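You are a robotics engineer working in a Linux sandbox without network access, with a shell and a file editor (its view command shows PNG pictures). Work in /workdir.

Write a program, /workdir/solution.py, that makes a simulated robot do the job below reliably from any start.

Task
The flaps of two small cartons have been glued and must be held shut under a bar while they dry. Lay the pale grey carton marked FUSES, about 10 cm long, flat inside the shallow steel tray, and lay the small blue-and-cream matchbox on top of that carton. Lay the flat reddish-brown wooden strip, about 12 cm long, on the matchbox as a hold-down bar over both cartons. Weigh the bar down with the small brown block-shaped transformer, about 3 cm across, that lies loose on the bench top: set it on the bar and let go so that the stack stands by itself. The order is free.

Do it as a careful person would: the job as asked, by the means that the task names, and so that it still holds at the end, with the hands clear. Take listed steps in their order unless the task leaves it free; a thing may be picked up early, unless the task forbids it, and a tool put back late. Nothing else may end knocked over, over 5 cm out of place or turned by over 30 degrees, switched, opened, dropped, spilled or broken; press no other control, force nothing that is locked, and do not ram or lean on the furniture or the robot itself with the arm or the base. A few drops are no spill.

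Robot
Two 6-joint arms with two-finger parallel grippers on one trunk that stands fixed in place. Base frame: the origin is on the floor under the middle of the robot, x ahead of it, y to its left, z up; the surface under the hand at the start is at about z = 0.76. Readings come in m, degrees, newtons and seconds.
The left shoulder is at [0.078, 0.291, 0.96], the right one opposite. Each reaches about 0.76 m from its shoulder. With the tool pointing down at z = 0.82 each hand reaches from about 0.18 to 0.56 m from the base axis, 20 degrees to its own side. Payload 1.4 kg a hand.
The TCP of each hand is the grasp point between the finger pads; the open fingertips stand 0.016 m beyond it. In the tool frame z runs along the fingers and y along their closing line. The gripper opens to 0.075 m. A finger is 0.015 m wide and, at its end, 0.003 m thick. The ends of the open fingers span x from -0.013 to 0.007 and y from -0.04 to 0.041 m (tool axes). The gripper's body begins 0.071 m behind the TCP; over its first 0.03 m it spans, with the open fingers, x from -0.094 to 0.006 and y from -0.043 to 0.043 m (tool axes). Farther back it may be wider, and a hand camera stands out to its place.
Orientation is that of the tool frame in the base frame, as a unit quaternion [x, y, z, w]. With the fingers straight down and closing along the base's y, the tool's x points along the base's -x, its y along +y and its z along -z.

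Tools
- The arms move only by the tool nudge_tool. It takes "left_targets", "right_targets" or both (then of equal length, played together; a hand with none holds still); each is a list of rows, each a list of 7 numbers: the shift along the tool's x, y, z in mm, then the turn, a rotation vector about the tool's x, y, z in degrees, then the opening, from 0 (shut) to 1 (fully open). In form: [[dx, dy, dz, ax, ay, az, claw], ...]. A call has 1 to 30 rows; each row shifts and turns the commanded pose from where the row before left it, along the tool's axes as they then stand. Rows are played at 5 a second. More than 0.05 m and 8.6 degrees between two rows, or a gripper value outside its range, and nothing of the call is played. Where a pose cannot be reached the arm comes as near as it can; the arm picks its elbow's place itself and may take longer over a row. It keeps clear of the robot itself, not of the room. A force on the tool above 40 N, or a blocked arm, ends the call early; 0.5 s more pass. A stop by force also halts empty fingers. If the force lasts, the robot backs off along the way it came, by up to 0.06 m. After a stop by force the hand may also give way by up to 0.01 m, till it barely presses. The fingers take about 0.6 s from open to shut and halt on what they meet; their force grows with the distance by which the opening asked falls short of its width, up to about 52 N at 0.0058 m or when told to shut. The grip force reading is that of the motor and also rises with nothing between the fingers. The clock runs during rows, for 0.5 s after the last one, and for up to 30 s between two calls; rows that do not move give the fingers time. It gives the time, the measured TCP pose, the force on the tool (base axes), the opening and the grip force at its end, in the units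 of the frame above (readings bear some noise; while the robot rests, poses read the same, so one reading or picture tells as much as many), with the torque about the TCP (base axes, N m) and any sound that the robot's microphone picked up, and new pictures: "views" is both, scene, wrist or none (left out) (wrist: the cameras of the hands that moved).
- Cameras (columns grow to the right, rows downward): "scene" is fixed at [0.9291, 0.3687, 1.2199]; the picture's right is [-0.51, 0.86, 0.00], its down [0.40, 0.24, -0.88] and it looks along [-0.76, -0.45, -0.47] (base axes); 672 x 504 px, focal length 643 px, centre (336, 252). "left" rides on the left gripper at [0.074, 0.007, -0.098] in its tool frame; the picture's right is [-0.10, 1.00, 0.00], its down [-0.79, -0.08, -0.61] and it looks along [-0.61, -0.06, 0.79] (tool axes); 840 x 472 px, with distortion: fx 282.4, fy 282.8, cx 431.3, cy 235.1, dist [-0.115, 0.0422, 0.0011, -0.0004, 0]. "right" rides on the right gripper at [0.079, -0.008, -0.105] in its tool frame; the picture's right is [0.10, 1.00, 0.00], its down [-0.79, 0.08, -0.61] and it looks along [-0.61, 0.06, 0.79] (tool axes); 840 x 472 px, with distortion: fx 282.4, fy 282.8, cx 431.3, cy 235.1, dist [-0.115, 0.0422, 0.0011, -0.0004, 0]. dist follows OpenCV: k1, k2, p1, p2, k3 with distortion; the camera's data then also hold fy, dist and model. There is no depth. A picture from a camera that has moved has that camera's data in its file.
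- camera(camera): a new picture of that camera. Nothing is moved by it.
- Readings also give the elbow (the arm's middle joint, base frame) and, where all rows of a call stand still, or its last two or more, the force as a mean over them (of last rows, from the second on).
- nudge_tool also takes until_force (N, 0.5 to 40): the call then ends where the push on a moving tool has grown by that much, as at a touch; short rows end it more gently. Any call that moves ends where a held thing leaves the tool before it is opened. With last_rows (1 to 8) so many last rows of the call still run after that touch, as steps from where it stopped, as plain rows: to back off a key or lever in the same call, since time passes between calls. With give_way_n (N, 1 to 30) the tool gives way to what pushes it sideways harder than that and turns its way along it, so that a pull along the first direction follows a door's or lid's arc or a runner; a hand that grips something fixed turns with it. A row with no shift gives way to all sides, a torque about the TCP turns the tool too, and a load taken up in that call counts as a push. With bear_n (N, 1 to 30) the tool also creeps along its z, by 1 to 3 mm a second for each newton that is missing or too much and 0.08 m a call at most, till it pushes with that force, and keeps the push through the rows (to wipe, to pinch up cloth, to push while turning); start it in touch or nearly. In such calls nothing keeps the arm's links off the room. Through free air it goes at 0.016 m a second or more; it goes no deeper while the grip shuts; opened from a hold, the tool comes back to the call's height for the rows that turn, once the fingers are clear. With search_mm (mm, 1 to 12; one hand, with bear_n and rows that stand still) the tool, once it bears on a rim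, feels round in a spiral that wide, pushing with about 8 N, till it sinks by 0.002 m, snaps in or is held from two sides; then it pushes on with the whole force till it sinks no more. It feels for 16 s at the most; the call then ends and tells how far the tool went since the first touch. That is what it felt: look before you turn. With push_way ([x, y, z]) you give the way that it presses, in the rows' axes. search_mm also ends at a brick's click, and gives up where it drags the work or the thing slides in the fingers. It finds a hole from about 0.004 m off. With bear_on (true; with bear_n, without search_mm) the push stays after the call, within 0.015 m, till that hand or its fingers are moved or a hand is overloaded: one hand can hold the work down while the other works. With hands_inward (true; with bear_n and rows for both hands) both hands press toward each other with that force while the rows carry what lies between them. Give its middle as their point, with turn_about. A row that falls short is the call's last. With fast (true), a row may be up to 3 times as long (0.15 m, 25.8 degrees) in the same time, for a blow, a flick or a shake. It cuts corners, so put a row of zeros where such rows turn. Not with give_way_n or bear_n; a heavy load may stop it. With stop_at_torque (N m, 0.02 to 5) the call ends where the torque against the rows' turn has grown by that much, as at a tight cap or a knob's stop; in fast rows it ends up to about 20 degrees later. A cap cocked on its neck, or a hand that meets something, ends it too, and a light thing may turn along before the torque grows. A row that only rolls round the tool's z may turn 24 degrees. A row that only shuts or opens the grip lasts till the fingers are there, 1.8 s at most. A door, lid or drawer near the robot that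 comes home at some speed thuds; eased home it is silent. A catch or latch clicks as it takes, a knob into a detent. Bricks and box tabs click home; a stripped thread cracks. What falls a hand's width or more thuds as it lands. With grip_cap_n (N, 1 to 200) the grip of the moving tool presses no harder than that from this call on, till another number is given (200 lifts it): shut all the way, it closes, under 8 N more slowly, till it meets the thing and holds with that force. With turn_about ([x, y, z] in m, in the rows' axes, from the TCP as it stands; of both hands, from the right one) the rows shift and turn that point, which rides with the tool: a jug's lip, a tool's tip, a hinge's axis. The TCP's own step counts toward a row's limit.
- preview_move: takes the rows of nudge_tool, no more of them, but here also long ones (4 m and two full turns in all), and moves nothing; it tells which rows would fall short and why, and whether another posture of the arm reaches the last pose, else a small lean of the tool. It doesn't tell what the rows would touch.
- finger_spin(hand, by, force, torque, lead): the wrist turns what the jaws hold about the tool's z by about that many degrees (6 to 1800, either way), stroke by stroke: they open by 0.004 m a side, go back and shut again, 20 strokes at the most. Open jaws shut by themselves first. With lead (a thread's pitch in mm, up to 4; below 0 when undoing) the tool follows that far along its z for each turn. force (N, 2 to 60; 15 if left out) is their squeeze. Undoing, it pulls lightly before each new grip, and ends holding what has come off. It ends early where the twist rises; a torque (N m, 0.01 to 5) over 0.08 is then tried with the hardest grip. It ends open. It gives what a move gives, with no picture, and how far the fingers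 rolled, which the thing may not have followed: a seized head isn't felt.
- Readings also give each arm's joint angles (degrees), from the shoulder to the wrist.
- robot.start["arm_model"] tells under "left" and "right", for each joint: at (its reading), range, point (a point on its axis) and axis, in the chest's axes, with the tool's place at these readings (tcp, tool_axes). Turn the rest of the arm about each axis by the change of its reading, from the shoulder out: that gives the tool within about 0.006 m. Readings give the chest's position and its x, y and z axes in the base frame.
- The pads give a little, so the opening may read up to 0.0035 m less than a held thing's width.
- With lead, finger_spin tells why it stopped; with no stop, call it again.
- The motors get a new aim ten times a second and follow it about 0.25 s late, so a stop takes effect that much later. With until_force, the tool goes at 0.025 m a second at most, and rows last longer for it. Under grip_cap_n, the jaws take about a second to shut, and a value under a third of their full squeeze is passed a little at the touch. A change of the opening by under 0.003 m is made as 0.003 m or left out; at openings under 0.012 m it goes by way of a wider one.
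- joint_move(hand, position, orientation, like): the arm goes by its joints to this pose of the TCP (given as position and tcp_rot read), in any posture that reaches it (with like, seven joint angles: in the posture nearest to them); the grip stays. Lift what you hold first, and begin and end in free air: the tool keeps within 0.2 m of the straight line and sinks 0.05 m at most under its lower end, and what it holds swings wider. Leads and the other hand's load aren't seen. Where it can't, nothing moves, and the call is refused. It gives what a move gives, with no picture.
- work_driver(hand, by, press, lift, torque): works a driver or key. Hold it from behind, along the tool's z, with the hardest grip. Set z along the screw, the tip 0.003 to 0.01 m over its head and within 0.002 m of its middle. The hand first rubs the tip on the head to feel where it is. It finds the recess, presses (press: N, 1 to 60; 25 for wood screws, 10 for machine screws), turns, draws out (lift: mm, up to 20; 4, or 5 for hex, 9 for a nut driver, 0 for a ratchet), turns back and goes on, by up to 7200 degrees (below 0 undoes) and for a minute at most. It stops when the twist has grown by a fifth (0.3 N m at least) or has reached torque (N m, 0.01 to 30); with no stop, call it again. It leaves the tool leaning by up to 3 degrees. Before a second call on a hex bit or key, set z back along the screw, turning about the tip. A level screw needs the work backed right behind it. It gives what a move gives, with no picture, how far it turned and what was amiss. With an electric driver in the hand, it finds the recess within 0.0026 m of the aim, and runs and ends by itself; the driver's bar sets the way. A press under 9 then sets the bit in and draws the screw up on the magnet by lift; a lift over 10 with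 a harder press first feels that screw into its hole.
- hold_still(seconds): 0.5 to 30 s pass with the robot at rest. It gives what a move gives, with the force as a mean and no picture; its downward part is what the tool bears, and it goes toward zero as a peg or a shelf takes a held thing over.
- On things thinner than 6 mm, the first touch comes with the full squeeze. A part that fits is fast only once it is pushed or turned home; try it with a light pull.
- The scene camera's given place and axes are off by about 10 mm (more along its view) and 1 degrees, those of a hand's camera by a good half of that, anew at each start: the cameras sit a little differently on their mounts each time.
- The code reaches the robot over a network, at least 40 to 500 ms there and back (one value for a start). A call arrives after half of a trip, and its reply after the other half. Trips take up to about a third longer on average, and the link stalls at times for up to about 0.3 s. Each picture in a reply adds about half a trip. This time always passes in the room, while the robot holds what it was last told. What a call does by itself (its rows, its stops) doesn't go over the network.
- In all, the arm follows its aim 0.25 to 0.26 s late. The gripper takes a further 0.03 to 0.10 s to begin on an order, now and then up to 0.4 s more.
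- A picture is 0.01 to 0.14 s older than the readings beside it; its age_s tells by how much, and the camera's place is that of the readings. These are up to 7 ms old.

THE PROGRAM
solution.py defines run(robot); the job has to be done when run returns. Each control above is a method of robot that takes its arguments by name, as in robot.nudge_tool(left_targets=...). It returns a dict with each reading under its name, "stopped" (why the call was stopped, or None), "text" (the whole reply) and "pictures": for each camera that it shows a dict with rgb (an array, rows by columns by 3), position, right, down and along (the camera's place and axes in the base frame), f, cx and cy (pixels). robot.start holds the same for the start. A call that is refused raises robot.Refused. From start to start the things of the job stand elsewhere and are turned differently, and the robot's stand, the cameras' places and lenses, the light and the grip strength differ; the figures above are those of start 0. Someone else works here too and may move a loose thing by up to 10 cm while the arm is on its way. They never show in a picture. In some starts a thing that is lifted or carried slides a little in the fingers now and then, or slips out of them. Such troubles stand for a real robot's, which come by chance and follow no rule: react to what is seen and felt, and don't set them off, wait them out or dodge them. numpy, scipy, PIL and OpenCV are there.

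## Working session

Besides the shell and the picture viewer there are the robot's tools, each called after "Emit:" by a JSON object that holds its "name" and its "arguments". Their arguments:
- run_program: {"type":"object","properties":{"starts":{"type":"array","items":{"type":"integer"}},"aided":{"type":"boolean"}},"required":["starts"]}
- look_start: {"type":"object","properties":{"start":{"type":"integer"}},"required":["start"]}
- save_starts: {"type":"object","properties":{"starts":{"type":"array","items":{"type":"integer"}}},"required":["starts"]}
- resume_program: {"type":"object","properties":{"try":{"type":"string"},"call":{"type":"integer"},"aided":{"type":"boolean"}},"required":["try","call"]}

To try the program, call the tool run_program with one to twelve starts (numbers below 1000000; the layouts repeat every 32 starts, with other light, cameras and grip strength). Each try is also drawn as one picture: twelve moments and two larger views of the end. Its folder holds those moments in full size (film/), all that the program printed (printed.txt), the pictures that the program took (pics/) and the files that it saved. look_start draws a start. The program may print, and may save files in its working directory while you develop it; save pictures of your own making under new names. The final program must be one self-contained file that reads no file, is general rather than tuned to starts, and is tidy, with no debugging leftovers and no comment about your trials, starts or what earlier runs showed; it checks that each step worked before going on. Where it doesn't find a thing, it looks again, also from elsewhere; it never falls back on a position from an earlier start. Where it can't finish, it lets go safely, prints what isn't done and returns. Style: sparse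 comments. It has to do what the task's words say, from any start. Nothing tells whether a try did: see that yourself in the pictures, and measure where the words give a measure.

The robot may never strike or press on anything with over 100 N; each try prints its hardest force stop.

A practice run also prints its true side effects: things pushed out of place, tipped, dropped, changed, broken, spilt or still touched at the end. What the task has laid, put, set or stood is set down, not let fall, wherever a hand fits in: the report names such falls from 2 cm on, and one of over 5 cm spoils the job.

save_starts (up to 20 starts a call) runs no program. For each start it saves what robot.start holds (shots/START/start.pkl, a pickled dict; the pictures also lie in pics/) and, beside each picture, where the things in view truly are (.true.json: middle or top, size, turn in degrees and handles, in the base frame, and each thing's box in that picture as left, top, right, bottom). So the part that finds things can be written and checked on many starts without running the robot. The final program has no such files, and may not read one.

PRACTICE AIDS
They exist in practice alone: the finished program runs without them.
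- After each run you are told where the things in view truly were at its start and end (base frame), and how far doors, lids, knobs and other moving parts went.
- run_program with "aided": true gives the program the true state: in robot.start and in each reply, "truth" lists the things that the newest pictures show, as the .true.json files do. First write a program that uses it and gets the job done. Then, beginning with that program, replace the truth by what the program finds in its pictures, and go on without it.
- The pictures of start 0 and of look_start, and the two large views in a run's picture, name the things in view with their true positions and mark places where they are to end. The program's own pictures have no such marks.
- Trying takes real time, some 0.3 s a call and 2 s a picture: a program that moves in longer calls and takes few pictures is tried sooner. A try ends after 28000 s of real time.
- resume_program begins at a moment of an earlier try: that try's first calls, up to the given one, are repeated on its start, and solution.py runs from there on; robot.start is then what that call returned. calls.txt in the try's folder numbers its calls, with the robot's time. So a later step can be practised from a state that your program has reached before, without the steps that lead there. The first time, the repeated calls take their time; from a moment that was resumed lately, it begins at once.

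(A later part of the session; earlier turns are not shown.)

View /workdir/runs/030_start1010/film.png

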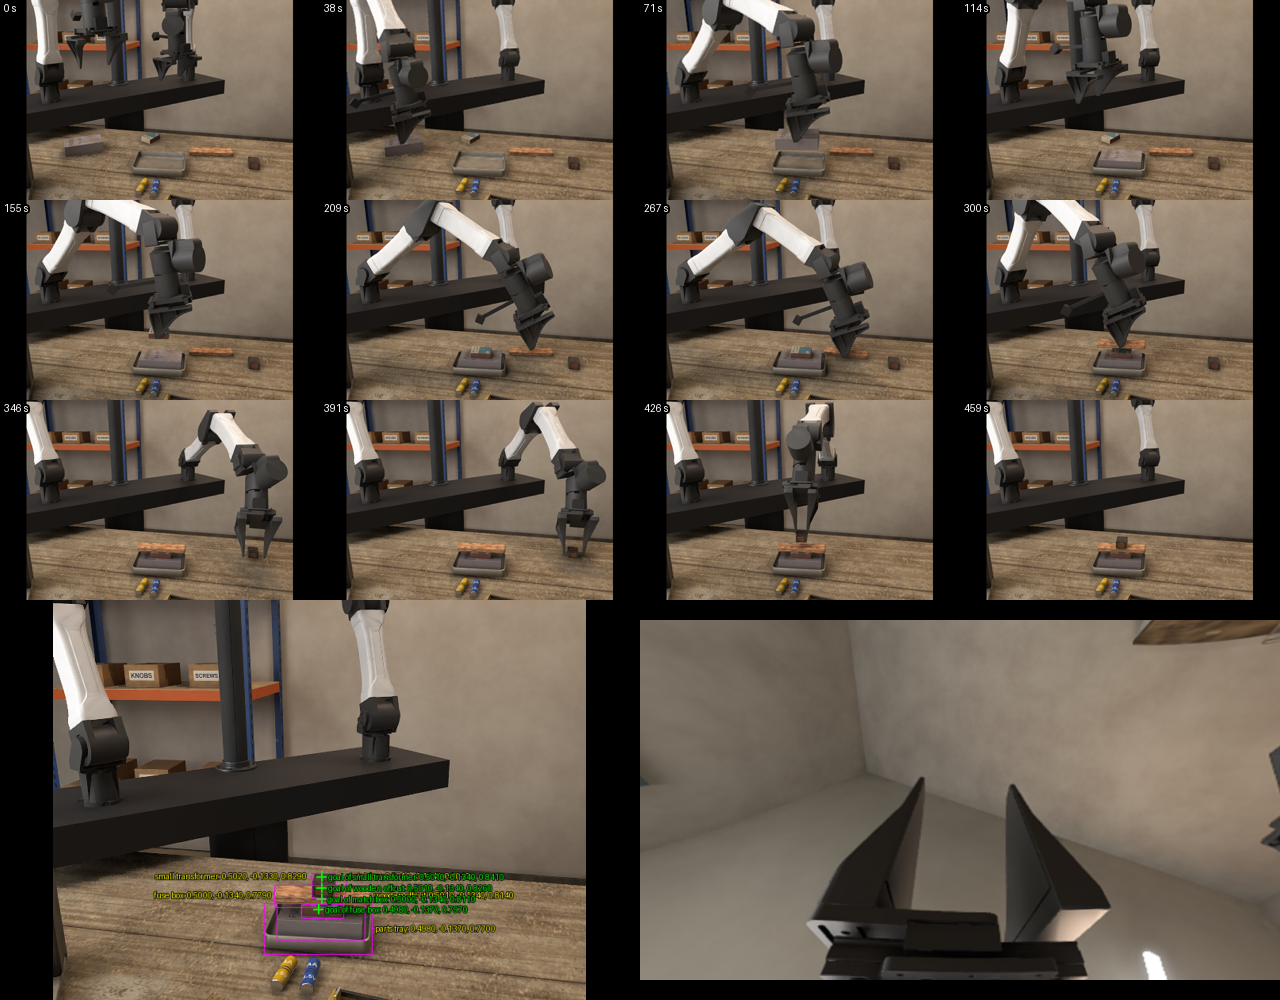

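View /workdir/runs/030_start1005/film.png

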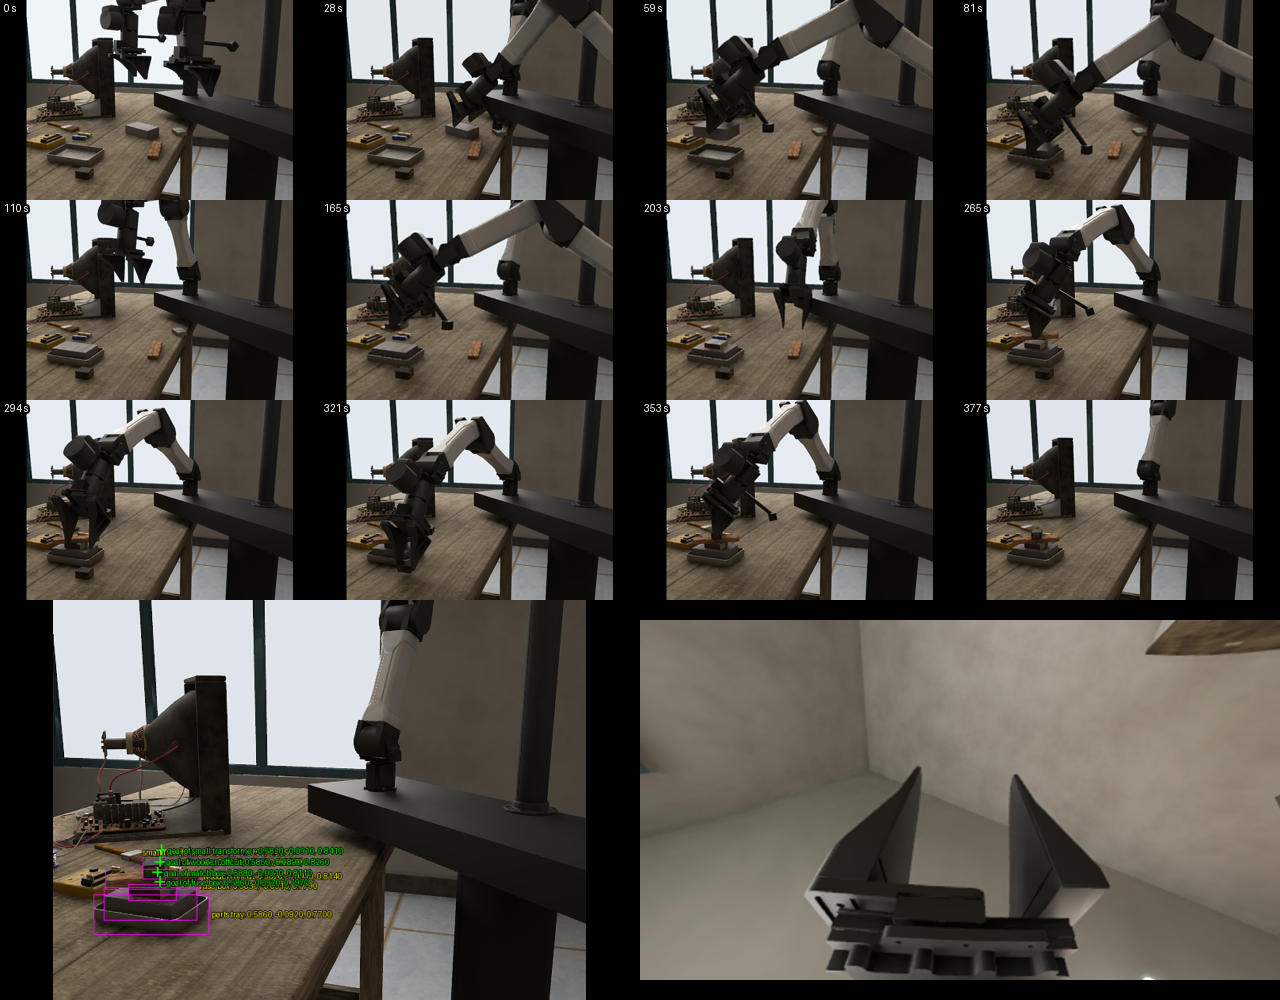

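Emit:
{"name": "run_program", "arguments": {"starts": [1012,1013,1014,1015,1016,1017,1018,1019,1020,1021,1022,1023]}}

```text
start 1012: the program ran to its end; ended at 456 s after 225 calls; force stops 0; side effects: none; picture: runs/031_start1012/film.png
truly, at the start (base frame, m): fuse box middle [0.349, -0.132, 0.775], turned 112.0 degrees; parts tray middle [0.465, -0.036, 0.77], turned -144.0 degrees; matchbox middle [0.248, -0.062, 0.767], turned -74.0 degrees; wooden offcut middle [0.496, 0.244, 0.766], turned -77.0 degrees; small transformer middle [0.594, 0.17, 0.769], turned 45.0 degrees; AA battery middle [0.521, -0.115, 0.767], turned 130.0 degrees; AA battery middle [0.542, -0.094, 0.767], turned 138.0 degrees; dusting brush middle [0.57, -0.264, 0.766], turned 115.0 degrees; black test button middle [0.636, -0.138, 0.78], slid to -0.0 (shut 0.0, open 0.001); sprung battery contact middle [0.649, -0.072, 0.785], slid to -0.0 (shut 0.0, open 0.004); battery checker middle [0.643, -0.106, 0.775], turned -143.0 degrees
truly, at the end (base frame, m): fuse box middle [0.469, -0.032, 0.779], turned 126.0 degrees; parts tray middle [0.465, -0.036, 0.77], turned -144.0 degrees; matchbox middle [0.47, -0.033, 0.801], turned 126.0 degrees; wooden offcut middle [0.47, -0.033, 0.814], turned 37.0 degrees; small transformer middle [0.468, -0.031, 0.829], turned 36.0 degrees
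truly, parts that move: black test button slides from 0 (shut) to 1 (open) mm: -0 at the start, -0 to -0 on the way, -0 at the end; sprung battery contact slides from 0 (shut) to 4 (open) mm: -0 at the start, -0 to -0 on the way, -0 at the end; tester switch turns from -10 (shut) to 10 (open) degrees: -10 at the start, -10 to -10 on the way, -10 at the end
Trying again: things have moved since the step was planned
Done: the carton, matchbox, strip and transformer stand stacked in the tray.

start 1013: the program ran to its end; ended at 372 s after 219 calls; force stops 0; side effects: none; picture: runs/031_start1013/film.png
truly, at the start (base frame, m): fuse box middle [0.296, -0.24, 0.775], turned -123.0 degrees; parts tray middle [0.405, -0.014, 0.77], turned -137.0 degrees; matchbox middle [0.307, 0.042, 0.767], turned -168.0 degrees; wooden offcut middle [0.449, 0.148, 0.766], turned -83.0 degrees; small transformer middle [0.559, 0.134, 0.769], turned 45.0 degrees; AA battery middle [0.486, -0.15, 0.767], turned 130.0 degrees; AA battery middle [0.507, -0.129, 0.767], turned 138.0 degrees; dusting brush middle [0.535, -0.3, 0.766], turned 115.0 degrees; black test button middle [0.601, -0.173, 0.78], slid to -0.0 (shut 0.0, open 0.001); battery checker middle [0.608, -0.142, 0.775], turned -143.0 degrees; sprung battery contact middle [0.614, -0.107, 0.785], slid to -0.0 (shut 0.0, open 0.004); anode lead middle [0.458, -0.486, 0.897]; solder reel middle [0.679, -0.296, 0.773], turned 5.0 degrees; opened television middle [0.423, -0.576, 0.926], turned 78.0 degrees; yoke harness middle [0.446, -0.541, 0.867]; TV main board middle [0.501, -0.493, 0.807], turned 78.0 degrees
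truly, at the end (base frame, m): fuse box middle [0.406, -0.013, 0.779], turned -47.0 degrees; parts tray middle [0.405, -0.014, 0.77], turned -137.0 degrees; matchbox middle [0.405, -0.013, 0.801], turned 134.0 degrees; wooden offcut middle [0.404, -0.014, 0.814], turned -137.0 degrees; small transformer middle [0.403, -0.013, 0.829], turned 133.0 degrees
truly, parts that move: black test button slides from 0 (shut) to 1 (open) mm: -0 at the start, -0 to -0 on the way, -0 at the end; sprung battery contact slides from 0 (shut) to 4 (open) mm: -0 at the start, -0 to -0 on the way, -0 at the end; tester switch turns from -10 (shut) to 10 (open) degrees: -10 at the start, -10 to -10 on the way, -10 at the end
Done: the carton, matchbox, strip and transformer stand stacked in the tray.

start 1014: the program ran to its end; ended at 343 s after 209 calls; force stops 0; side effects: none; picture: runs/031_start1014/film.png
truly, at the start (base frame, m): fuse box middle [0.496, -0.185, 0.775], turned 36.0 degrees; parts tray middle [0.578, -0.025, 0.77], turned 30.0 degrees; matchbox middle [0.401, 0.003, 0.767], turned -1.0 degrees; wooden offcut middle [0.578, 0.179, 0.766], turned 33.0 degrees; small transformer middle [0.665, 0.099, 0.769], turned 45.0 degrees; opened television middle [0.529, -0.611, 0.926], turned 78.0 degrees; anode lead middle [0.564, -0.522, 0.897]; yoke harness middle [0.553, -0.577, 0.867]; TV main board middle [0.608, -0.528, 0.807], turned 78.0 degrees; neck board harness middle [0.63, -0.62, 0.874]; dusting brush middle [0.641, -0.335, 0.766], turned 115.0 degrees
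truly, at the end (base frame, m): fuse box middle [0.577, -0.025, 0.779], turned 119.0 degrees; parts tray middle [0.578, -0.025, 0.77], turned 30.0 degrees; matchbox middle [0.578, -0.025, 0.801], turned -61.0 degrees; wooden offcut middle [0.576, -0.022, 0.814], turned -16.0 degrees; small transformer middle [0.575, -0.021, 0.829], turned 74.0 degrees
truly, parts that move: sprung battery contact slides from 0 (shut) to 4 (open) mm: -0 at the start, -0 to -0 on the way, -0 at the end; black test button slides from 0 (shut) to 1 (open) mm: -0 at the start, -0 to -0 on the way, -0 at the end; tester switch turns from -10 (shut) to 10 (open) degrees: -10 at the start, -10 to -10 on the way, -10 at the end
Done: the carton, matchbox, strip and transformer stand stacked in the tray.

start 1015: the program ran to its end; ended at 443 s after 244 calls; force stops 0; side effects: none; picture: runs/031_start1015/film.png
truly, at the start (base frame, m): fuse box middle [0.255, -0.128, 0.775], turned -174.0 degrees; parts tray middle [0.515, 0.027, 0.77], turned -146.0 degrees; matchbox middle [0.284, 0.033, 0.767], turned -94.0 degrees; wooden offcut middle [0.498, 0.238, 0.766], turned -106.0 degrees; small transformer middle [0.594, 0.17, 0.769], turned 45.0 degrees; AA battery middle [0.521, -0.115, 0.767], turned 130.0 degrees; AA battery middle [0.542, -0.094, 0.767], turned 138.0 degrees; dusting brush middle [0.57, -0.264, 0.766], turned 115.0 degrees; black test button middle [0.636, -0.138, 0.78], slid to -0.0 (shut 0.0, open 0.001); sprung battery contact middle [0.649, -0.072, 0.785], slid to -0.0 (shut 0.0, open 0.004); battery checker middle [0.643, -0.106, 0.775], turned -143.0 degrees; anode lead middle [0.493, -0.451, 0.897]; opened television middle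 [0.458, -0.541, 0.926], turned 78.0 degrees
truly, at the end (base frame, m): fuse box middle [0.516, 0.028, 0.779], turned 124.0 degrees; parts tray middle [0.515, 0.027, 0.77], turned -146.0 degrees; matchbox middle [0.516, 0.029, 0.801], turned 125.0 degrees; wooden offcut middle [0.518, 0.031, 0.814], turned -145.0 degrees; small transformer middle [0.516, 0.032, 0.829], turned 34.0 degrees
truly, parts that move: black test button slides from 0 (shut) to 1 (open) mm: -0 at the start, -0 to -0 on the way, -0 at the end; sprung battery contact slides from 0 (shut) to 4 (open) mm: -0 at the start, -0 to -0 on the way, -0 at the end; tester switch turns from -10 (shut) to 10 (open) degrees: -10 at the start, -10 to -10 on the way, -10 at the end
Trying again: the left arm stopped: stopped in row 1 (left hand): the held thing left the tool; the commanded pose is now the measured one
Done: the carton, matchbox, strip and transformer stand stacked in the tray.

start 1016: the program ran to its end; ended at 469 s after 269 calls; force stops 0; side effects: none; picture: runs/031_start1016/film.png
truly, at the start (base frame, m): fuse box middle [0.286, -0.165, 0.775], turned 102.0 degrees; parts tray middle [0.543, 0.032, 0.77], turned 59.0 degrees; matchbox middle [0.388, 0.044, 0.767], turned -155.0 degrees; wooden offcut middle [0.554, 0.2, 0.766], turned -69.0 degrees; small transformer middle [0.629, 0.134, 0.769], turned 45.0 degrees; AA battery middle [0.556, -0.15, 0.767], turned 130.0 degrees; AA battery middle [0.577, -0.129, 0.767], turned 138.0 degrees; dusting brush middle [0.606, -0.3, 0.766], turned 115.0 degrees; sprung battery contact middle [0.684, -0.107, 0.785], slid to -0.0 (shut 0.0, open 0.004); black test button middle [0.671, -0.173, 0.78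], slid to -0.0 (shut 0.0, open 0.001); battery checker middle [0.679, -0.142, 0.775], turned -143.0 degrees
truly, at the end (base frame, m): fuse box middle [0.54, 0.031, 0.779], turned 149.0 degrees; parts tray middle [0.542, 0.032, 0.77], turned 59.0 degrees; matchbox middle [0.538, 0.034, 0.801], turned 149.0 degrees; wooden offcut middle [0.537, 0.035, 0.814], turned 14.0 degrees; small transformer middle [0.537, 0.036, 0.829], turned 103.0 degrees
truly, parts that move: sprung battery contact slides from 0 (shut) to 4 (open) mm: -0 at the start, -0 to -0 on the way, -0 at the end; black test button slides from 0 (shut) to 1 (open) mm: -0 at the start, -0 to -0 on the way, -0 at the end; tester switch turns from -10 (shut) to 10 (open) degrees: -10 at the start, -10 to -10 on the way, -10 at the end
Done: the carton, matchbox, strip and transformer stand stacked in the tray.

start 1017: the program ran to its end; ended at 584 s after 365 calls; force stops 0; side effects: none; picture: runs/031_start1017/film.png
truly, at the start (base frame, m): fuse box middle [0.274, -0.137, 0.775], turned -86.0 degrees; parts tray middle [0.572, -0.047, 0.77], turned 26.0 degrees; matchbox middle [0.35, 0.005, 0.767], turned 22.0 degrees; wooden offcut middle [0.44, 0.105, 0.766], turned -78.0 degrees; small transformer middle [0.594, 0.099, 0.769], turned 45.0 degrees; AA battery middle [0.521, -0.186, 0.767], turned 130.0 degrees; AA battery middle [0.542, -0.164, 0.767], turned 138.0 degrees; dusting brush middle [0.57, -0.335, 0.766], turned 115.0 degrees; sprung battery contact middle [0.649, -0.143, 0.785], slid to -0.0 (shut 0.0, open 0.004); black test button middle [0.636, -0.209, 0.78], slid to -0.0 (shut 0.0, open 0.001); battery checker middle [0.643, -0.177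, 0.775], turned -143.0 degrees; anode lead middle [0.493, -0.522, 0.897]
truly, at the end (base frame, m): fuse box middle [0.569, -0.038, 0.779], turned 115.0 degrees; parts tray middle [0.572, -0.047, 0.77], turned 26.0 degrees; matchbox middle [0.571, -0.038, 0.801], turned -65.0 degrees; wooden offcut middle [0.571, -0.037, 0.814], turned -155.0 degrees; small transformer middle [0.571, -0.037, 0.829], turned 55.0 degrees
truly, parts that move: sprung battery contact slides from 0 (shut) to 4 (open) mm: -0 at the start, -0 to -0 on the way, -0 at the end; black test button slides from 0 (shut) to 1 (open) mm: -0 at the start, -0 to -0 on the way, -0 at the end; tester switch turns from -10 (shut) to 10 (open) degrees: -10 at the start, -10 to -10 on the way, -10 at the end
Trying again: things have moved since the step was planned
Trying again: the right arm stopped: stopped in row 5 (right hand): the held thing left the tool; the commanded pose is now the measured one
Trying again: the right arm stopped: stopped in row 4 (right hand): the held thing left the tool; the commanded pose is now the measured one
Trying again: the right arm stopped: stopped in row 5 (right hand): the held thing left the tool; the commanded pose is now the measured one
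Done: the carton, matchbox, strip and transformer stand stacked in the tray.

start 1018: the program ran to its end; ended at 373 s after 233 calls; force stops 0; side effects: none; picture: runs/031_start1018/film.png
truly, at the start (base frame, m): fuse box middle [0.31, -0.19, 0.775], turned -30.0 degrees; parts tray middle [0.376, -0.05, 0.77], turned -124.0 degrees; matchbox middle [0.225, -0.048, 0.767], turned -176.0 degrees; wooden offcut middle [0.443, 0.052, 0.766], turned -43.0 degrees; small transformer middle [0.523, 0.099, 0.769], turned 45.0 degrees; AA battery middle [0.45, -0.186, 0.767], turned 130.0 degrees; AA battery middle [0.471, -0.164, 0.767], turned 138.0 degrees; black test button middle [0.565, -0.209, 0.78], slid to -0.0 (shut 0.0, open 0.001); sprung battery contact middle [0.578, -0.143, 0.785], slid to -0.0 (shut 0.0, open 0.004); battery checker middle [0.573, -0.177, 0.775], turned -143.0 degrees; dusting brush middle [0.499, -0.335, 0.766], turned 115.0 degrees; solder reel middle [0.644, -0.331, 0.773], turned 5.0 degrees; anode lead middle [0.422, -0.521, 0.897]; brass wool tip cleaner middle [0.711, -0.265, 0.773], turned 45.0 degrees; AV line tester middle [0.757, -0.163, 0.777], turned 49.0 degrees; pink high-voltage wire middle [0.596, -0.47, 0.766]
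truly, at the end (base frame, m): fuse box middle [0.376, -0.05, 0.779], turned -35.0 degrees; parts tray middle [0.376, -0.05, 0.77], turned -124.0 degrees; matchbox middle [0.374, -0.05, 0.801], turned 146.0 degrees; wooden offcut middle [0.374, -0.049, 0.814], turned 55.0 degrees; small transformer middle [0.374, -0.048, 0.829], turned -125.0 degrees
truly, parts that move: black test button slides from 0 (shut) to 1 (open) mm: -0 at the start, -0 to -0 on the way, -0 at the end; sprung battery contact slides from 0 (shut) to 4 (open) mm: -0 at the start, -0 to -0 on the way, -0 at the end; tester switch turns from -10 (shut) to 10 (open) degrees: -10 at the start, -10 to -10 on the way, -10 at the end
Trying again: the right arm stopped: stopped in row 4 (right hand): the held thing left the tool; the commanded pose is now the measured one
Done: the carton, matchbox, strip and transformer stand stacked in the tray.

start 1019: the program ran to its end; ended at 441 s after 234 calls; force stops 0; side effects: none; picture: runs/031_start1019/film.png
truly, at the start (base frame, m): fuse box middle [0.27, -0.226, 0.775], turned 136.0 degrees; parts tray middle [0.458, -0.102, 0.77], turned -127.0 degrees; matchbox middle [0.249, -0.055, 0.767], turned 52.0 degrees; wooden offcut middle [0.457, 0.129, 0.766], turned 36.0 degrees; small transformer middle [0.559, 0.064, 0.769], turned 45.0 degrees; AA battery middle [0.486, -0.221, 0.767], turned 130.0 degrees; AA battery middle [0.507, -0.2, 0.767], turned 138.0 degrees; dusting brush middle [0.535, -0.371, 0.766], turned 115.0 degrees; black test button middle [0.601, -0.244, 0.78], slid to -0.0 (shut 0.0, open 0.001); sprung battery contact middle [0.614, -0.178, 0.785], slid to -0.0 (shut 0.0, open 0.004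); battery checker middle [0.608, -0.212, 0.775], turned -143.0 degrees; anode lead middle [0.458, -0.557, 0.897]; solder reel middle [0.679, -0.367, 0.773], turned 5.0 degrees; opened television middle [0.423, -0.647, 0.926], turned 78.0 degrees; yoke harness middle [0.446, -0.612, 0.867]
truly, at the end (base frame, m): fuse box middle [0.458, -0.101, 0.779], turned 144.0 degrees; parts tray middle [0.458, -0.102, 0.77], turned -126.0 degrees; matchbox middle [0.455, -0.098, 0.801], turned -36.0 degrees; wooden offcut middle [0.453, -0.099, 0.814], turned 54.0 degrees; small transformer middle [0.453, -0.097, 0.829], turned 53.0 degrees
truly, parts that move: black test button slides from 0 (shut) to 1 (open) mm: -0 at the start, -0 to -0 on the way, -0 at the end; sprung battery contact slides from 0 (shut) to 4 (open) mm: -0 at the start, -0 to -0 on the way, -0 at the end; tester switch turns from -10 (shut) to 10 (open) degrees: -10 at the start, -10 to -10 on the way, -10 at the end
Trying again: the right arm stopped: stopped in row 5 (right hand): the held thing left the tool; the commanded pose is now the measured one
Done: the carton, matchbox, strip and transformer stand stacked in the tray.

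start 1020: the program ran to its end; ended at 437 s after 277 calls; force stops 0; side effects: none; picture: runs/031_start1020/film.png
truly, at the start (base frame, m): fuse box middle [0.355, -0.222, 0.775], turned 32.0 degrees; parts tray middle [0.508, -0.115, 0.77], turned -119.0 degrees; matchbox middle [0.385, -0.023, 0.767], turned 95.0 degrees; wooden offcut middle [0.509, 0.113, 0.766], turned 162.0 degrees; small transformer middle [0.629, 0.064, 0.769], turned 45.0 degrees; AA battery middle [0.556, -0.221, 0.767], turned 130.0 degrees; AA battery middle [0.577, -0.2, 0.767], turned 138.0 degrees; dusting brush middle [0.606, -0.371, 0.766], turned 115.0 degrees; black test button middle [0.671, -0.244, 0.78], slid to -0.0 (shut 0.0, open 0.001)
truly, at the end (base frame, m): fuse box middle [0.508, -0.114, 0.779], turned 152.0 degrees; parts tray middle [0.508, -0.115, 0.77], turned -119.0 degrees; matchbox middle [0.51, -0.116, 0.801], turned 153.0 degrees; wooden offcut middle [0.509, -0.115, 0.814], turned 121.0 degrees; small transformer middle [0.511, -0.115, 0.829], turned 31.0 degrees
truly, parts that move: black test button slides from 0 (shut) to 1 (open) mm: -0 at the start, -0 to -0 on the way, -0 at the end; sprung battery contact slides from 0 (shut) to 4 (open) mm: -0 at the start, -0 to -0 on the way, -0 at the end; tester switch turns from -10 (shut) to 10 (open) degrees: -10 at the start, -10 to -10 on the way, -10 at the end; mains switch turns from -10 (shut) to 10 (open) degrees: 10 at the start, 10 to 10 on the way, 10 at the end
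Trying again: the left arm stopped: stopped in row 6 (left hand): the held thing left the tool; the commanded pose is now the measured one
Trying again: the left arm stopped: stopped in row 4 (left hand): the held thing left the tool; the commanded pose is now the measured one
Done: the carton, matchbox, strip and transformer stand stacked in the tray.

start 1021: the program ran to its end; ended at 508 s after 330 calls; force stops 0; side effects: none; picture: runs/031_start1021/film.png
truly, at the start (base frame, m): fuse box middle [0.298, -0.18, 0.775], turned 80.0 degrees; parts tray middle [0.624, -0.064, 0.77], turned 50.0 degrees; matchbox middle [0.417, -0.12, 0.767], turned -130.0 degrees; wooden offcut middle [0.426, 0.016, 0.766], turned -180.0 degrees; small transformer middle [0.629, 0.064, 0.769], turned 45.0 degrees; AA battery middle [0.556, -0.221, 0.767], turned 130.0 degrees; AA battery middle [0.577, -0.2, 0.767], turned 138.0 degrees; dusting brush middle [0.606, -0.371, 0.766], turned 115.0 degrees; black test button middle [0.671, -0.244, 0.78], slid to -0.0 (shut 0.0, open 0.001); battery checker middle [0.679, -0.212, 0.775], turned -143.0 degrees; sprung battery contact middle [0.684, -0.178, 0.785], slid to -0.0 (shut 0.0, open 0.004); opened television middle [0.493, -0.647, 0.926], turned 78.0 degrees
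truly, at the end (base frame, m): fuse box middle [0.625, -0.064, 0.779], turned 140.0 degrees; parts tray middle [0.624, -0.064, 0.77], turned 50.0 degrees; matchbox middle [0.624, -0.065, 0.801], turned -40.0 degrees; wooden offcut middle [0.621, -0.066, 0.814], turned -129.0 degrees; small transformer middle [0.622, -0.065, 0.829], turned 50.0 degrees
truly, parts that move: black test button slides from 0 (shut) to 1 (open) mm: -0 at the start, -0 to -0 on the way, -0 at the end; sprung battery contact slides from 0 (shut) to 4 (open) mm: -0 at the start, -0 to -0 on the way, -0 at the end; tester switch turns from -10 (shut) to 10 (open) degrees: -10 at the start, -10 to -10 on the way, -10 at the end
Trying again: the right arm stopped: stopped in row 5 (right hand): the held thing left the tool; the commanded pose is now the measured one
Trying again: things have moved since the step was planned
Trying again: the right arm stopped: stopped in row 4 (right hand): the held thing left the tool; the commanded pose is now the measured one
Done: the carton, matchbox, strip and transformer stand stacked in the tray.

start 1022: the program ran to its end; ended at 413 s after 227 calls; force stops 0; side effects: none; picture: runs/031_start1022/film.png
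truly, at the start (base frame, m): fuse box middle [0.417, -0.137, 0.775], turned -133.0 degrees; parts tray middle [0.519, -0.037, 0.77], turned -44.0 degrees; matchbox middle [0.302, 0.008, 0.767], turned 155.0 degrees; wooden offcut middle [0.441, 0.031, 0.766], turned -142.0 degrees; small transformer middle [0.594, 0.099, 0.769], turned 45.0 degrees; AA battery middle [0.521, -0.186, 0.767], turned 130.0 degrees; AA battery middle [0.542, -0.164, 0.767], turned 138.0 degrees; dusting brush middle [0.57, -0.335, 0.766], turned 115.0 degrees; sprung battery contact middle [0.649, -0.143, 0.785], slid to -0.0 (shut 0.0, open 0.004); black test button middle [0.636, -0.209, 0.78], slid to -0.0 (shut 0.0, open 0.001); battery checker middle [0.643, -0.177, 0.775], turned -143.0 degrees; anode lead middle [0.493, -0.521, 0.897]
truly, at the end (base frame, m): fuse box middle [0.517, -0.036, 0.779], turned 46.0 degrees; parts tray middle [0.519, -0.037, 0.77], turned -44.0 degrees; matchbox middle [0.517, -0.036, 0.801], turned -135.0 degrees; wooden offcut middle [0.517, -0.034, 0.814], turned 136.0 degrees; small transformer middle [0.517, -0.032, 0.829], turned 45.0 degrees
truly, parts that move: sprung battery contact slides from 0 (shut) to 4 (open) mm: -0 at the start, -0 to -0 on the way, -0 at the end; black test button slides from 0 (shut) to 1 (open) mm: -0 at the start, -0 to -0 on the way, -0 at the end; tester switch turns from -10 (shut) to 10 (open) degrees: -10 at the start, -10 to -10 on the way, -10 at the end
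Trying again: things have moved since the step was planned
Done: the carton, matchbox, strip and transformer stand stacked in the tray.

start 1023: the program ran to its end; ended at 400 s after 223 calls; force stops 0; side effects: none; picture: runs/031_start1023/film.png
truly, at the start (base frame, m): fuse box middle [0.346, -0.236, 0.775], turned -54.0 degrees; parts tray middle [0.513, -0.02, 0.77], turned 137.0 degrees; matchbox middle [0.266, -0.079, 0.767], turned -100.0 degrees; wooden offcut middle [0.367, 0.039, 0.766], turned 123.0 degrees; small transformer middle [0.594, 0.099, 0.769], turned 45.0 degrees; AA battery middle [0.521, -0.186, 0.767], turned 130.0 degrees; AA battery middle [0.542, -0.164, 0.767], turned 138.0 degrees; dusting brush middle [0.57, -0.335, 0.766], turned 115.0 degrees; black test button middle [0.636, -0.209, 0.78], slid to -0.0 (shut 0.0, open 0.001); battery checker middle [0.643, -0.177, 0.775], turned -143.0 degrees; sprung battery contact middle [0.649, -0.143, 0.785], slid to -0.0 (shut 0.0, open 0.004); anode lead middle [0.493, -0.522, 0.897]; opened television middle [0.458, -0.611, 0.926], turned 78.0 degrees; yoke harness middle [0.482, -0.577, 0.867]; solder reel middle [0.714, -0.331, 0.773], turned 5.0 degrees; TV main board middle [0.537, -0.528, 0.807], turned 78.0 degrees
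truly, at the end (base frame, m): fuse box middle [0.511, -0.021, 0.779], turned 51.0 degrees; parts tray middle [0.512, -0.021, 0.77], turned 137.0 degrees; matchbox middle [0.509, -0.021, 0.801], turned -129.0 degrees; wooden offcut middle [0.509, -0.02, 0.814], turned 141.0 degrees; small transformer middle [0.509, -0.018, 0.829], turned 51.0 degrees
truly, parts that move: black test button slides from 0 (shut) to 1 (open) mm: -0 at the start, -0 to -0 on the way, -0 at the end; sprung battery contact slides from 0 (shut) to 4 (open) mm: -0 at the start, -0 to -0 on the way, -0 at the end; tester switch turns from -10 (shut) to 10 (open) degrees: -10 at the start, -10 to -10 on the way, -10 at the end
Done: the carton, matchbox, strip and transformer stand stacked in the tray.
```

```bash
cd /workdir; head -c 1500 runs/031_start1017/calls.txt; echo; cat dev/t_slips.py | head -40; for r in runs/031_start10{15,17,18,19,20,21} runs/030_start1010; do echo == $r; grep -n -i "left the tool" $r/calls.txt | cut -c1-200; done
```

```text
1 4.3 s nudge_tool
2 6.8 s nudge_tool
3 7.9 s hold_still
4 8.0 s camera
5 8.1 s camera
6 19.6 s nudge_tool
7 24.3 s nudge_tool
8 25.4 s hold_still
9 25.5 s camera
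10 25.7 s camera
11 30.7 s nudge_tool
12 31.5 s joint_move
13 32.6 s hold_still
14 32.7 s camera
15 32.9 s camera
16 36.6 s nudge_tool
17 37.4 s joint_move
18 38.5 s hold_still
19 38.6 s camera
20 38.8 s camera
21 42.6 s nudge_tool
22 43.4 s joint_move
23 44.5 s hold_still
24 44.6 s camera
25 44.8 s camera
26 49.4 s nudge_tool
27 50.5 s hold_still
28 50.6 s camera
29 50.8 s camera
30 55.1 s nudge_tool
31 56.2 s hold_still
32 56.3 s camera
33 56.5 s camera
34 60.2 s nudge_tool
35 62.0 s nudge_tool
36 63.2 s nudge_tool
37 64.4 s nudge_tool
38 65.5 s nudge_tool
39 66.5 s hold_still
40 66.7 s camera
41 66.8 s camera
42 71.1 s nudge_tool
43 72.5 s nudge_tool
44 73.6 s hold_still
45 73.8 s camera
46 74.0 s camera
47 80.6 s nudge_tool
48 81.4 s joint_move
49 82.5 s hold_still
50 82.6 s camera
51 82.8 s camera
52 88.6 s nudge_tool
53 89.7 s hold_still
54 89.8 s camera
55 89.9 s camera
56 94.1 s nudge_tool
57 95.3 s nudge_tool
58 96.3 s nudge_tool
59 97.4 s hold_still
60 97.5 s camera
61 97.7 s camera
62 100.5 s nudge_tool
63 101.5 s nudge_tool
64 103.7 s nudge_tool
65 107.5 s nudge_tool
66 108.7 s hold_still
67 108.8 s camera
68 109.0 s camera
69 116.1 s nudge_tool
70 117.0 s joint_move
71 118.0 s hold_still
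72 118.1 s camera
73 118.3 s camera
74 124.4 s nudge_tool
75 125.5 s hold_still
76 125.6 s camera
77 125.7 s camera
7
from show import *
import re
runs=sorted(os.listdir('../runs'));N=0
for run in runs:
    if not os.path.exists(f'../runs/{run}/o.txt') or not os.path.exists(f'../runs/{run}/mov.pkl') or int(run[:3])<int(sys.argv[1]): continue
    N+=1;txt=open(f'../runs/{run}/o.txt').read()
    if 'left the tool' not in txt: continue
    L=load(run);M=pickle.load(open(f'../runs/{run}/mov.pkl','rb'))
    for m in re.finditer(r'!! \d+s #(\d+) stopped in row (\d+).*left the tool',txt):
        k=int(m[1]);num=lambda e:int(e['tag'].split()[1][1:])
        b=[e for e in L if num(e)<k][-1];a=[e for e in L if num(e)>k][1];n=[x for x in STACK if b['belief']['parent'].get(x) in('left','right')]
        n=n[0] if n else b['tag'].split()[-1]
        mv=[x for x in M if x['n']>k][0]
        print(run,k,'row',m[2],n,b['tag'].split()[2],'from',b['T'][n][0][:3,3]*1e3,'hand then',mv['read'][:3,3]*1e3,'lands',a['T'][n][0][:3,3]*1e3,'tilt',a['T'][n][1])
print(N)
== runs/031_start1015
== runs/031_start1017
== runs/031_start1018
== runs/031_start1019
== runs/031_start1020
== runs/031_start1021
== runs/030_start1010
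```

View /workdir/runs/031_start1016/film.png

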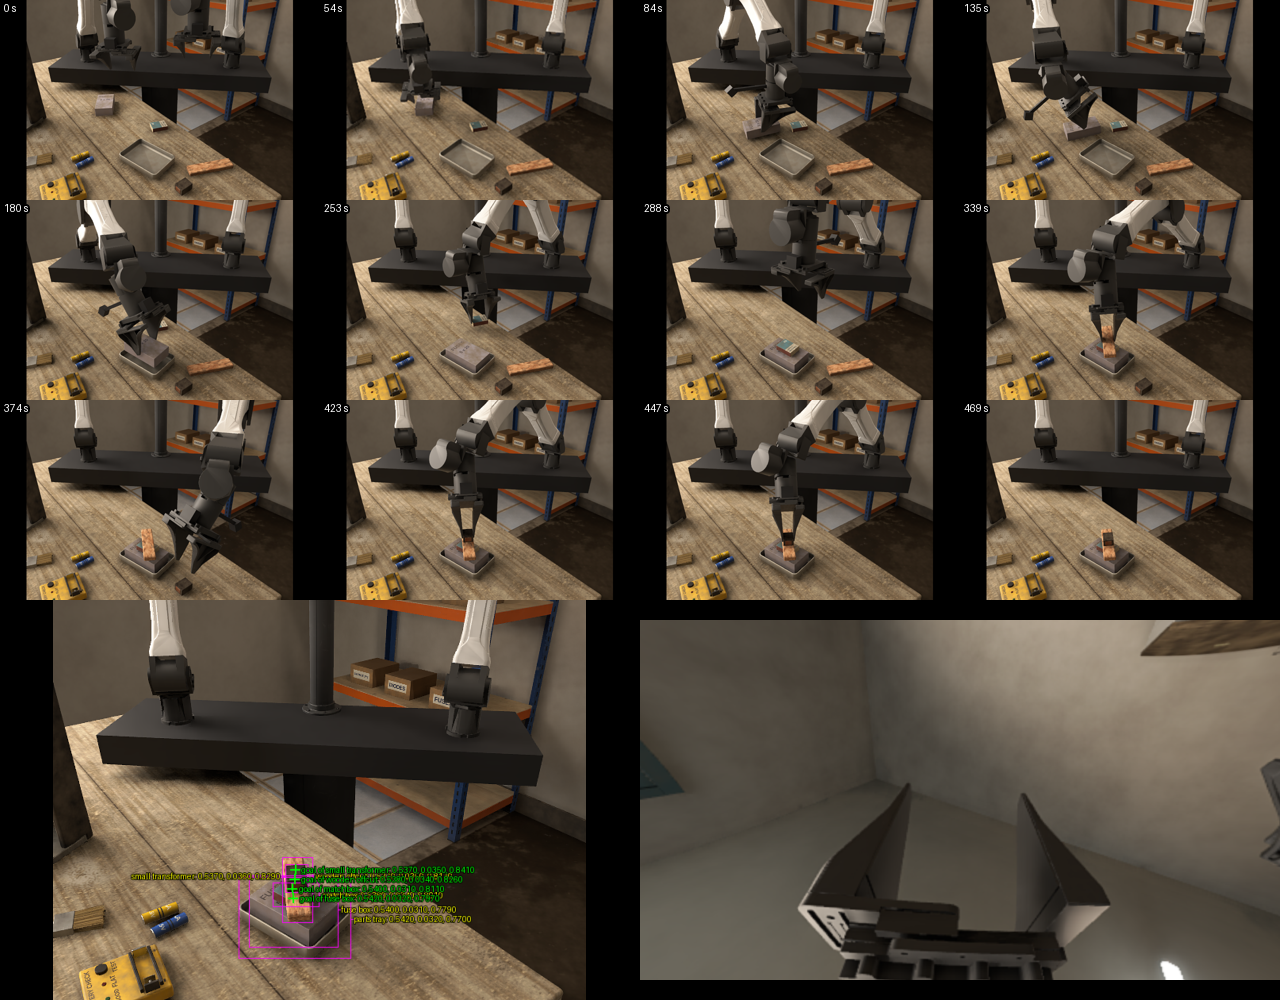

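View /workdir/runs/031_start1017/film.png

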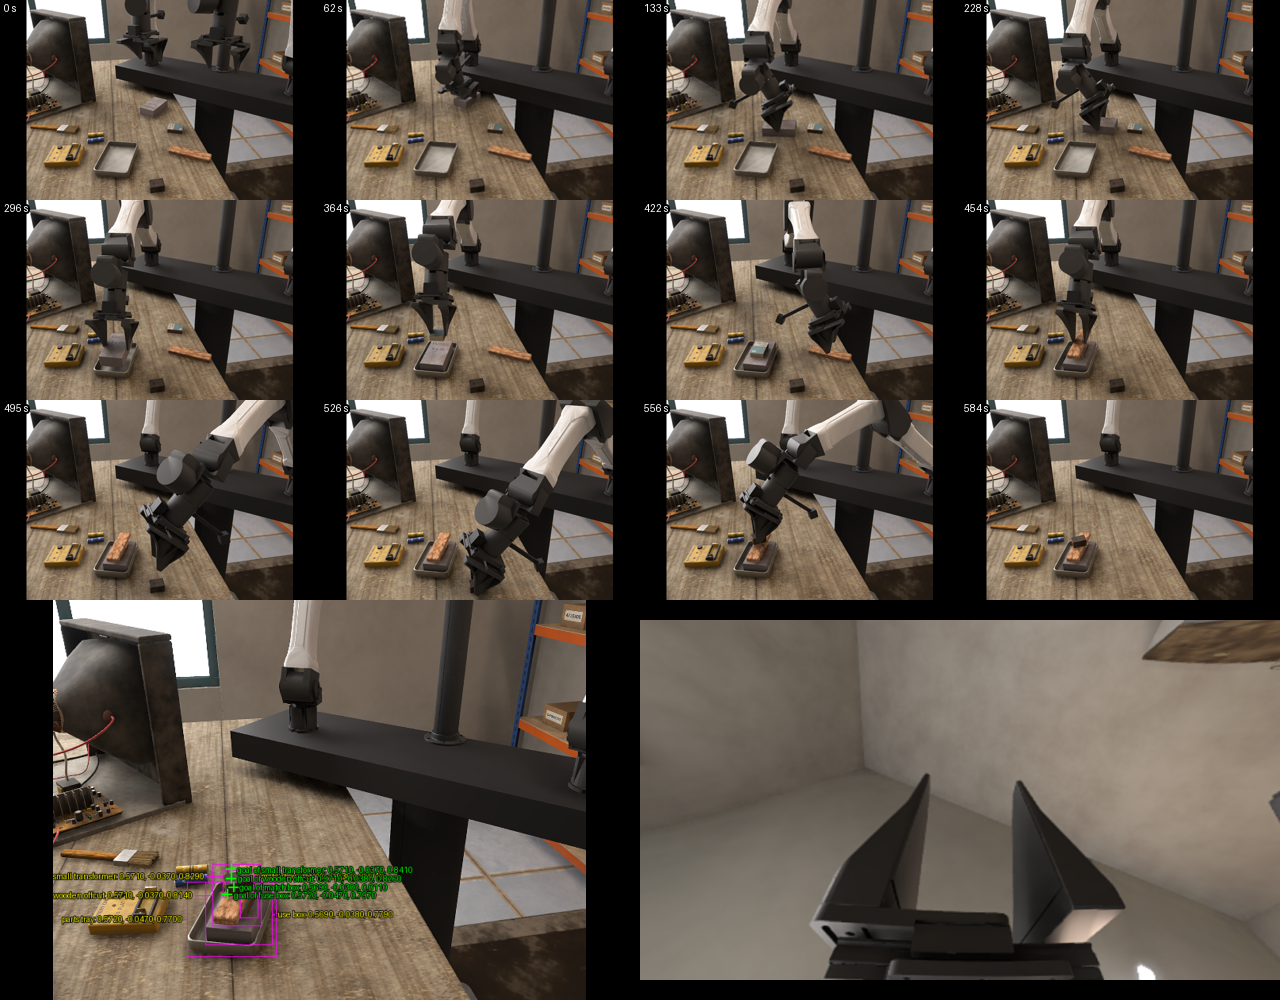

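```bash
cd /workdir; cat dev/seq.py; ls runs/031_start1017/pics | grep -v json | head -80 | tr '\n' ' '; sed -n 78,200p runs/031_start1017/calls.txt | awk '{printf "%s:%s:%s ", $1,$2,substr($4,1,5)}'
```

```text
import sys,glob,cv2,numpy as np,re
run,a,b,cam=sys.argv[1],int(sys.argv[2]),int(sys.argv[3]),sys.argv[4]
fs=sorted(f for f in glob.glob(f'/workdir/runs/{run}/pics/*.png') if re.search(cam,f.split('/')[-1]) and a<=int(f.split('/')[-1][:3])<=b)
ims=[]
for f in fs[::int(sys.argv[5]) if len(sys.argv)>5 else 1]:
    im=cv2.imread(f);im=(255*(im/255.)**.7).astype(np.uint8)
    im=im[200:500,130:530] if 'scene' in f else cv2.resize(im[:,105:735],(400,300),interpolation=cv2.INTER_AREA)
    im=im.copy();cv2.putText(im,f.split('/')[-1][:-4],(3,14),0,.5,(0,255,255),1);ims.append(im)
while len(ims)%4: ims.append(ims[0]*0)
cv2.imwrite('/workdir/out/a.png',np.vstack([np.hstack(ims[i:i+4]) for i in range(0,len(ims),4)]))
000_left.png 000_right.png 000_scene.png 005_left.png 006_scene.png 012_right.png 013_scene.png 018_right.png 019_scene.png 024_right.png 025_scene.png 030_right.png 031_scene.png 035_right.png 036_scene.png 040_right.png 041_scene.png 049_right.png 050_scene.png 055_right.png 056_scene.png 061_right.png 062_scene.png 066_right.png 067_scene.png 073_right.png 074_scene.png 081_right.png 082_scene.png 087_right.png 088_scene.png 092_right.png 093_scene.png 100_right.png 101_scene.png 105_right.png 107_scene.png 114_right.png 115_scene.png 120_right.png 121_scene.png 124_right.png 125_scene.png 133_right.png 134_scene.png 138_right.png 139_scene.png 146_right.png 147_scene.png 151_right.png 152_scene.png 155_right.png 156_scene.png 161_right.png 162_scene.png 166_right.png 167_scene.png 173_right.png 174_scene.png 178_right.png 179_scene.png 182_right.png 183_scene.png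 189_right.png 190_scene.png 194_right.png 195_scene.png 199_right.png 200_scene.png 203_right.png 204_scene.png 210_right.png 211_scene.png 217_right.png 218_scene.png 222_right.png 223_scene.png 226_right.png 227_scene.png 230_right.png 78:131.0:nudge 79:132.8:nudge 80:134.0:nudge 81:135.2:nudge 82:136.3:hold_ 83:136.4:camer 84:136.6:camer 85:141.0:nudge 86:142.6:nudge 87:143.7:hold_ 88:143.8:camer 89:144.0:camer 90:149.8:nudge 91:151.1:nudge 92:152.5:nudge 93:153.3:joint 94:154.4:hold_ 95:154.5:camer 96:154.7:camer 97:163.0:nudge 98:163.9:joint 99:165.0:hold_ 100:165.1:camer 101:165.3:camer 102:171.0:nudge 103:172.1:hold_ 104:172.2:camer 105:172.4:camer 106:177.3:nudge 107:179.2:nudge 108:180.4:nudge 109:181.6:nudge 110:182.6:nudge 111:183.7:hold_ 112:183.8:camer 113:184.0:camer 114:188.2:nudge 115:190.0:nudge 116:191.1:hold_ 117:191.2:camer 118:191.3:camer 119:197.1:nudge 120:198.4:nudge 121:200.2:nudge 122:201.0:joint 123:202.1:hold_ 124:202.2:camer 125:202.4:camer 126:209.2:nudge 127:210.1:joint 128:211.2:hold_ 129:211.3:camer 130:211.5:camer 131:217.4:nudge 132:218.5:hold_ 133:218.6:camer 134:218.8:camer 135:223.9:nudge 136:225.7:nudge 137:226.9:nudge 138:228.1:hold_ 139:228.2:camer 140:228.3:camer 141:233.0:nudge 142:234.5:nudge 143:235.6:hold_ 144:235.7:camer 145:235.8:camer 146:241.9:nudge 147:243.2:nudge 148:244.8:nudge 149:245.6:joint 150:246.7:hold_ 151:246.8:camer 152:247.0:camer 153:254.7:nudge 154:255.5:joint 155:256.6:hold_ 156:256.7:camer 157:256.8:camer 158:261.8:nudge 159:262.9:hold_ 160:263.0:camer 161:263.2:camer 162:267.3:nudge 163:269.1:nudge 164:270.3:nudge 165:271.4:nudge 166:272.5:hold_ 167:272.6:camer 168:272.8:camer 169:277.6:nudge 170:279.3:nudge 171:280.4:hold_ 172:280.5:camer 173:280.7:camer 174:286.9:nudge 175:287.8:joint 176:288.9:hold_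 177:289.0:camer 178:289.1:camer 179:295.0:nudge 180:296.1:hold_ 181:296.2:camer 182:296.4:camer 183:300.7:nudge 184:302.5:nudge 185:303.7:nudge 186:305.0:nudge 187:306.1:hold_ 188:306.2:camer 189:306.4:camer 190:309.4:nudge 191:310.4:nudge 192:312.4:nudge 193:314.8:nudge 194:315.9:hold_ 195:316.0:camer 196:316.1:camer 197:322.4:nudge 198:323.3:joint 199:324.4:hold_ 200:324.5:camer 
```

```bash
cd /workdir; python dev/seq.py 031_start1017 81 185 right; cp out/a.png out/b.png; python dev/seq.py 031_start1017 81 185 scene
```

```text
(no output)
```

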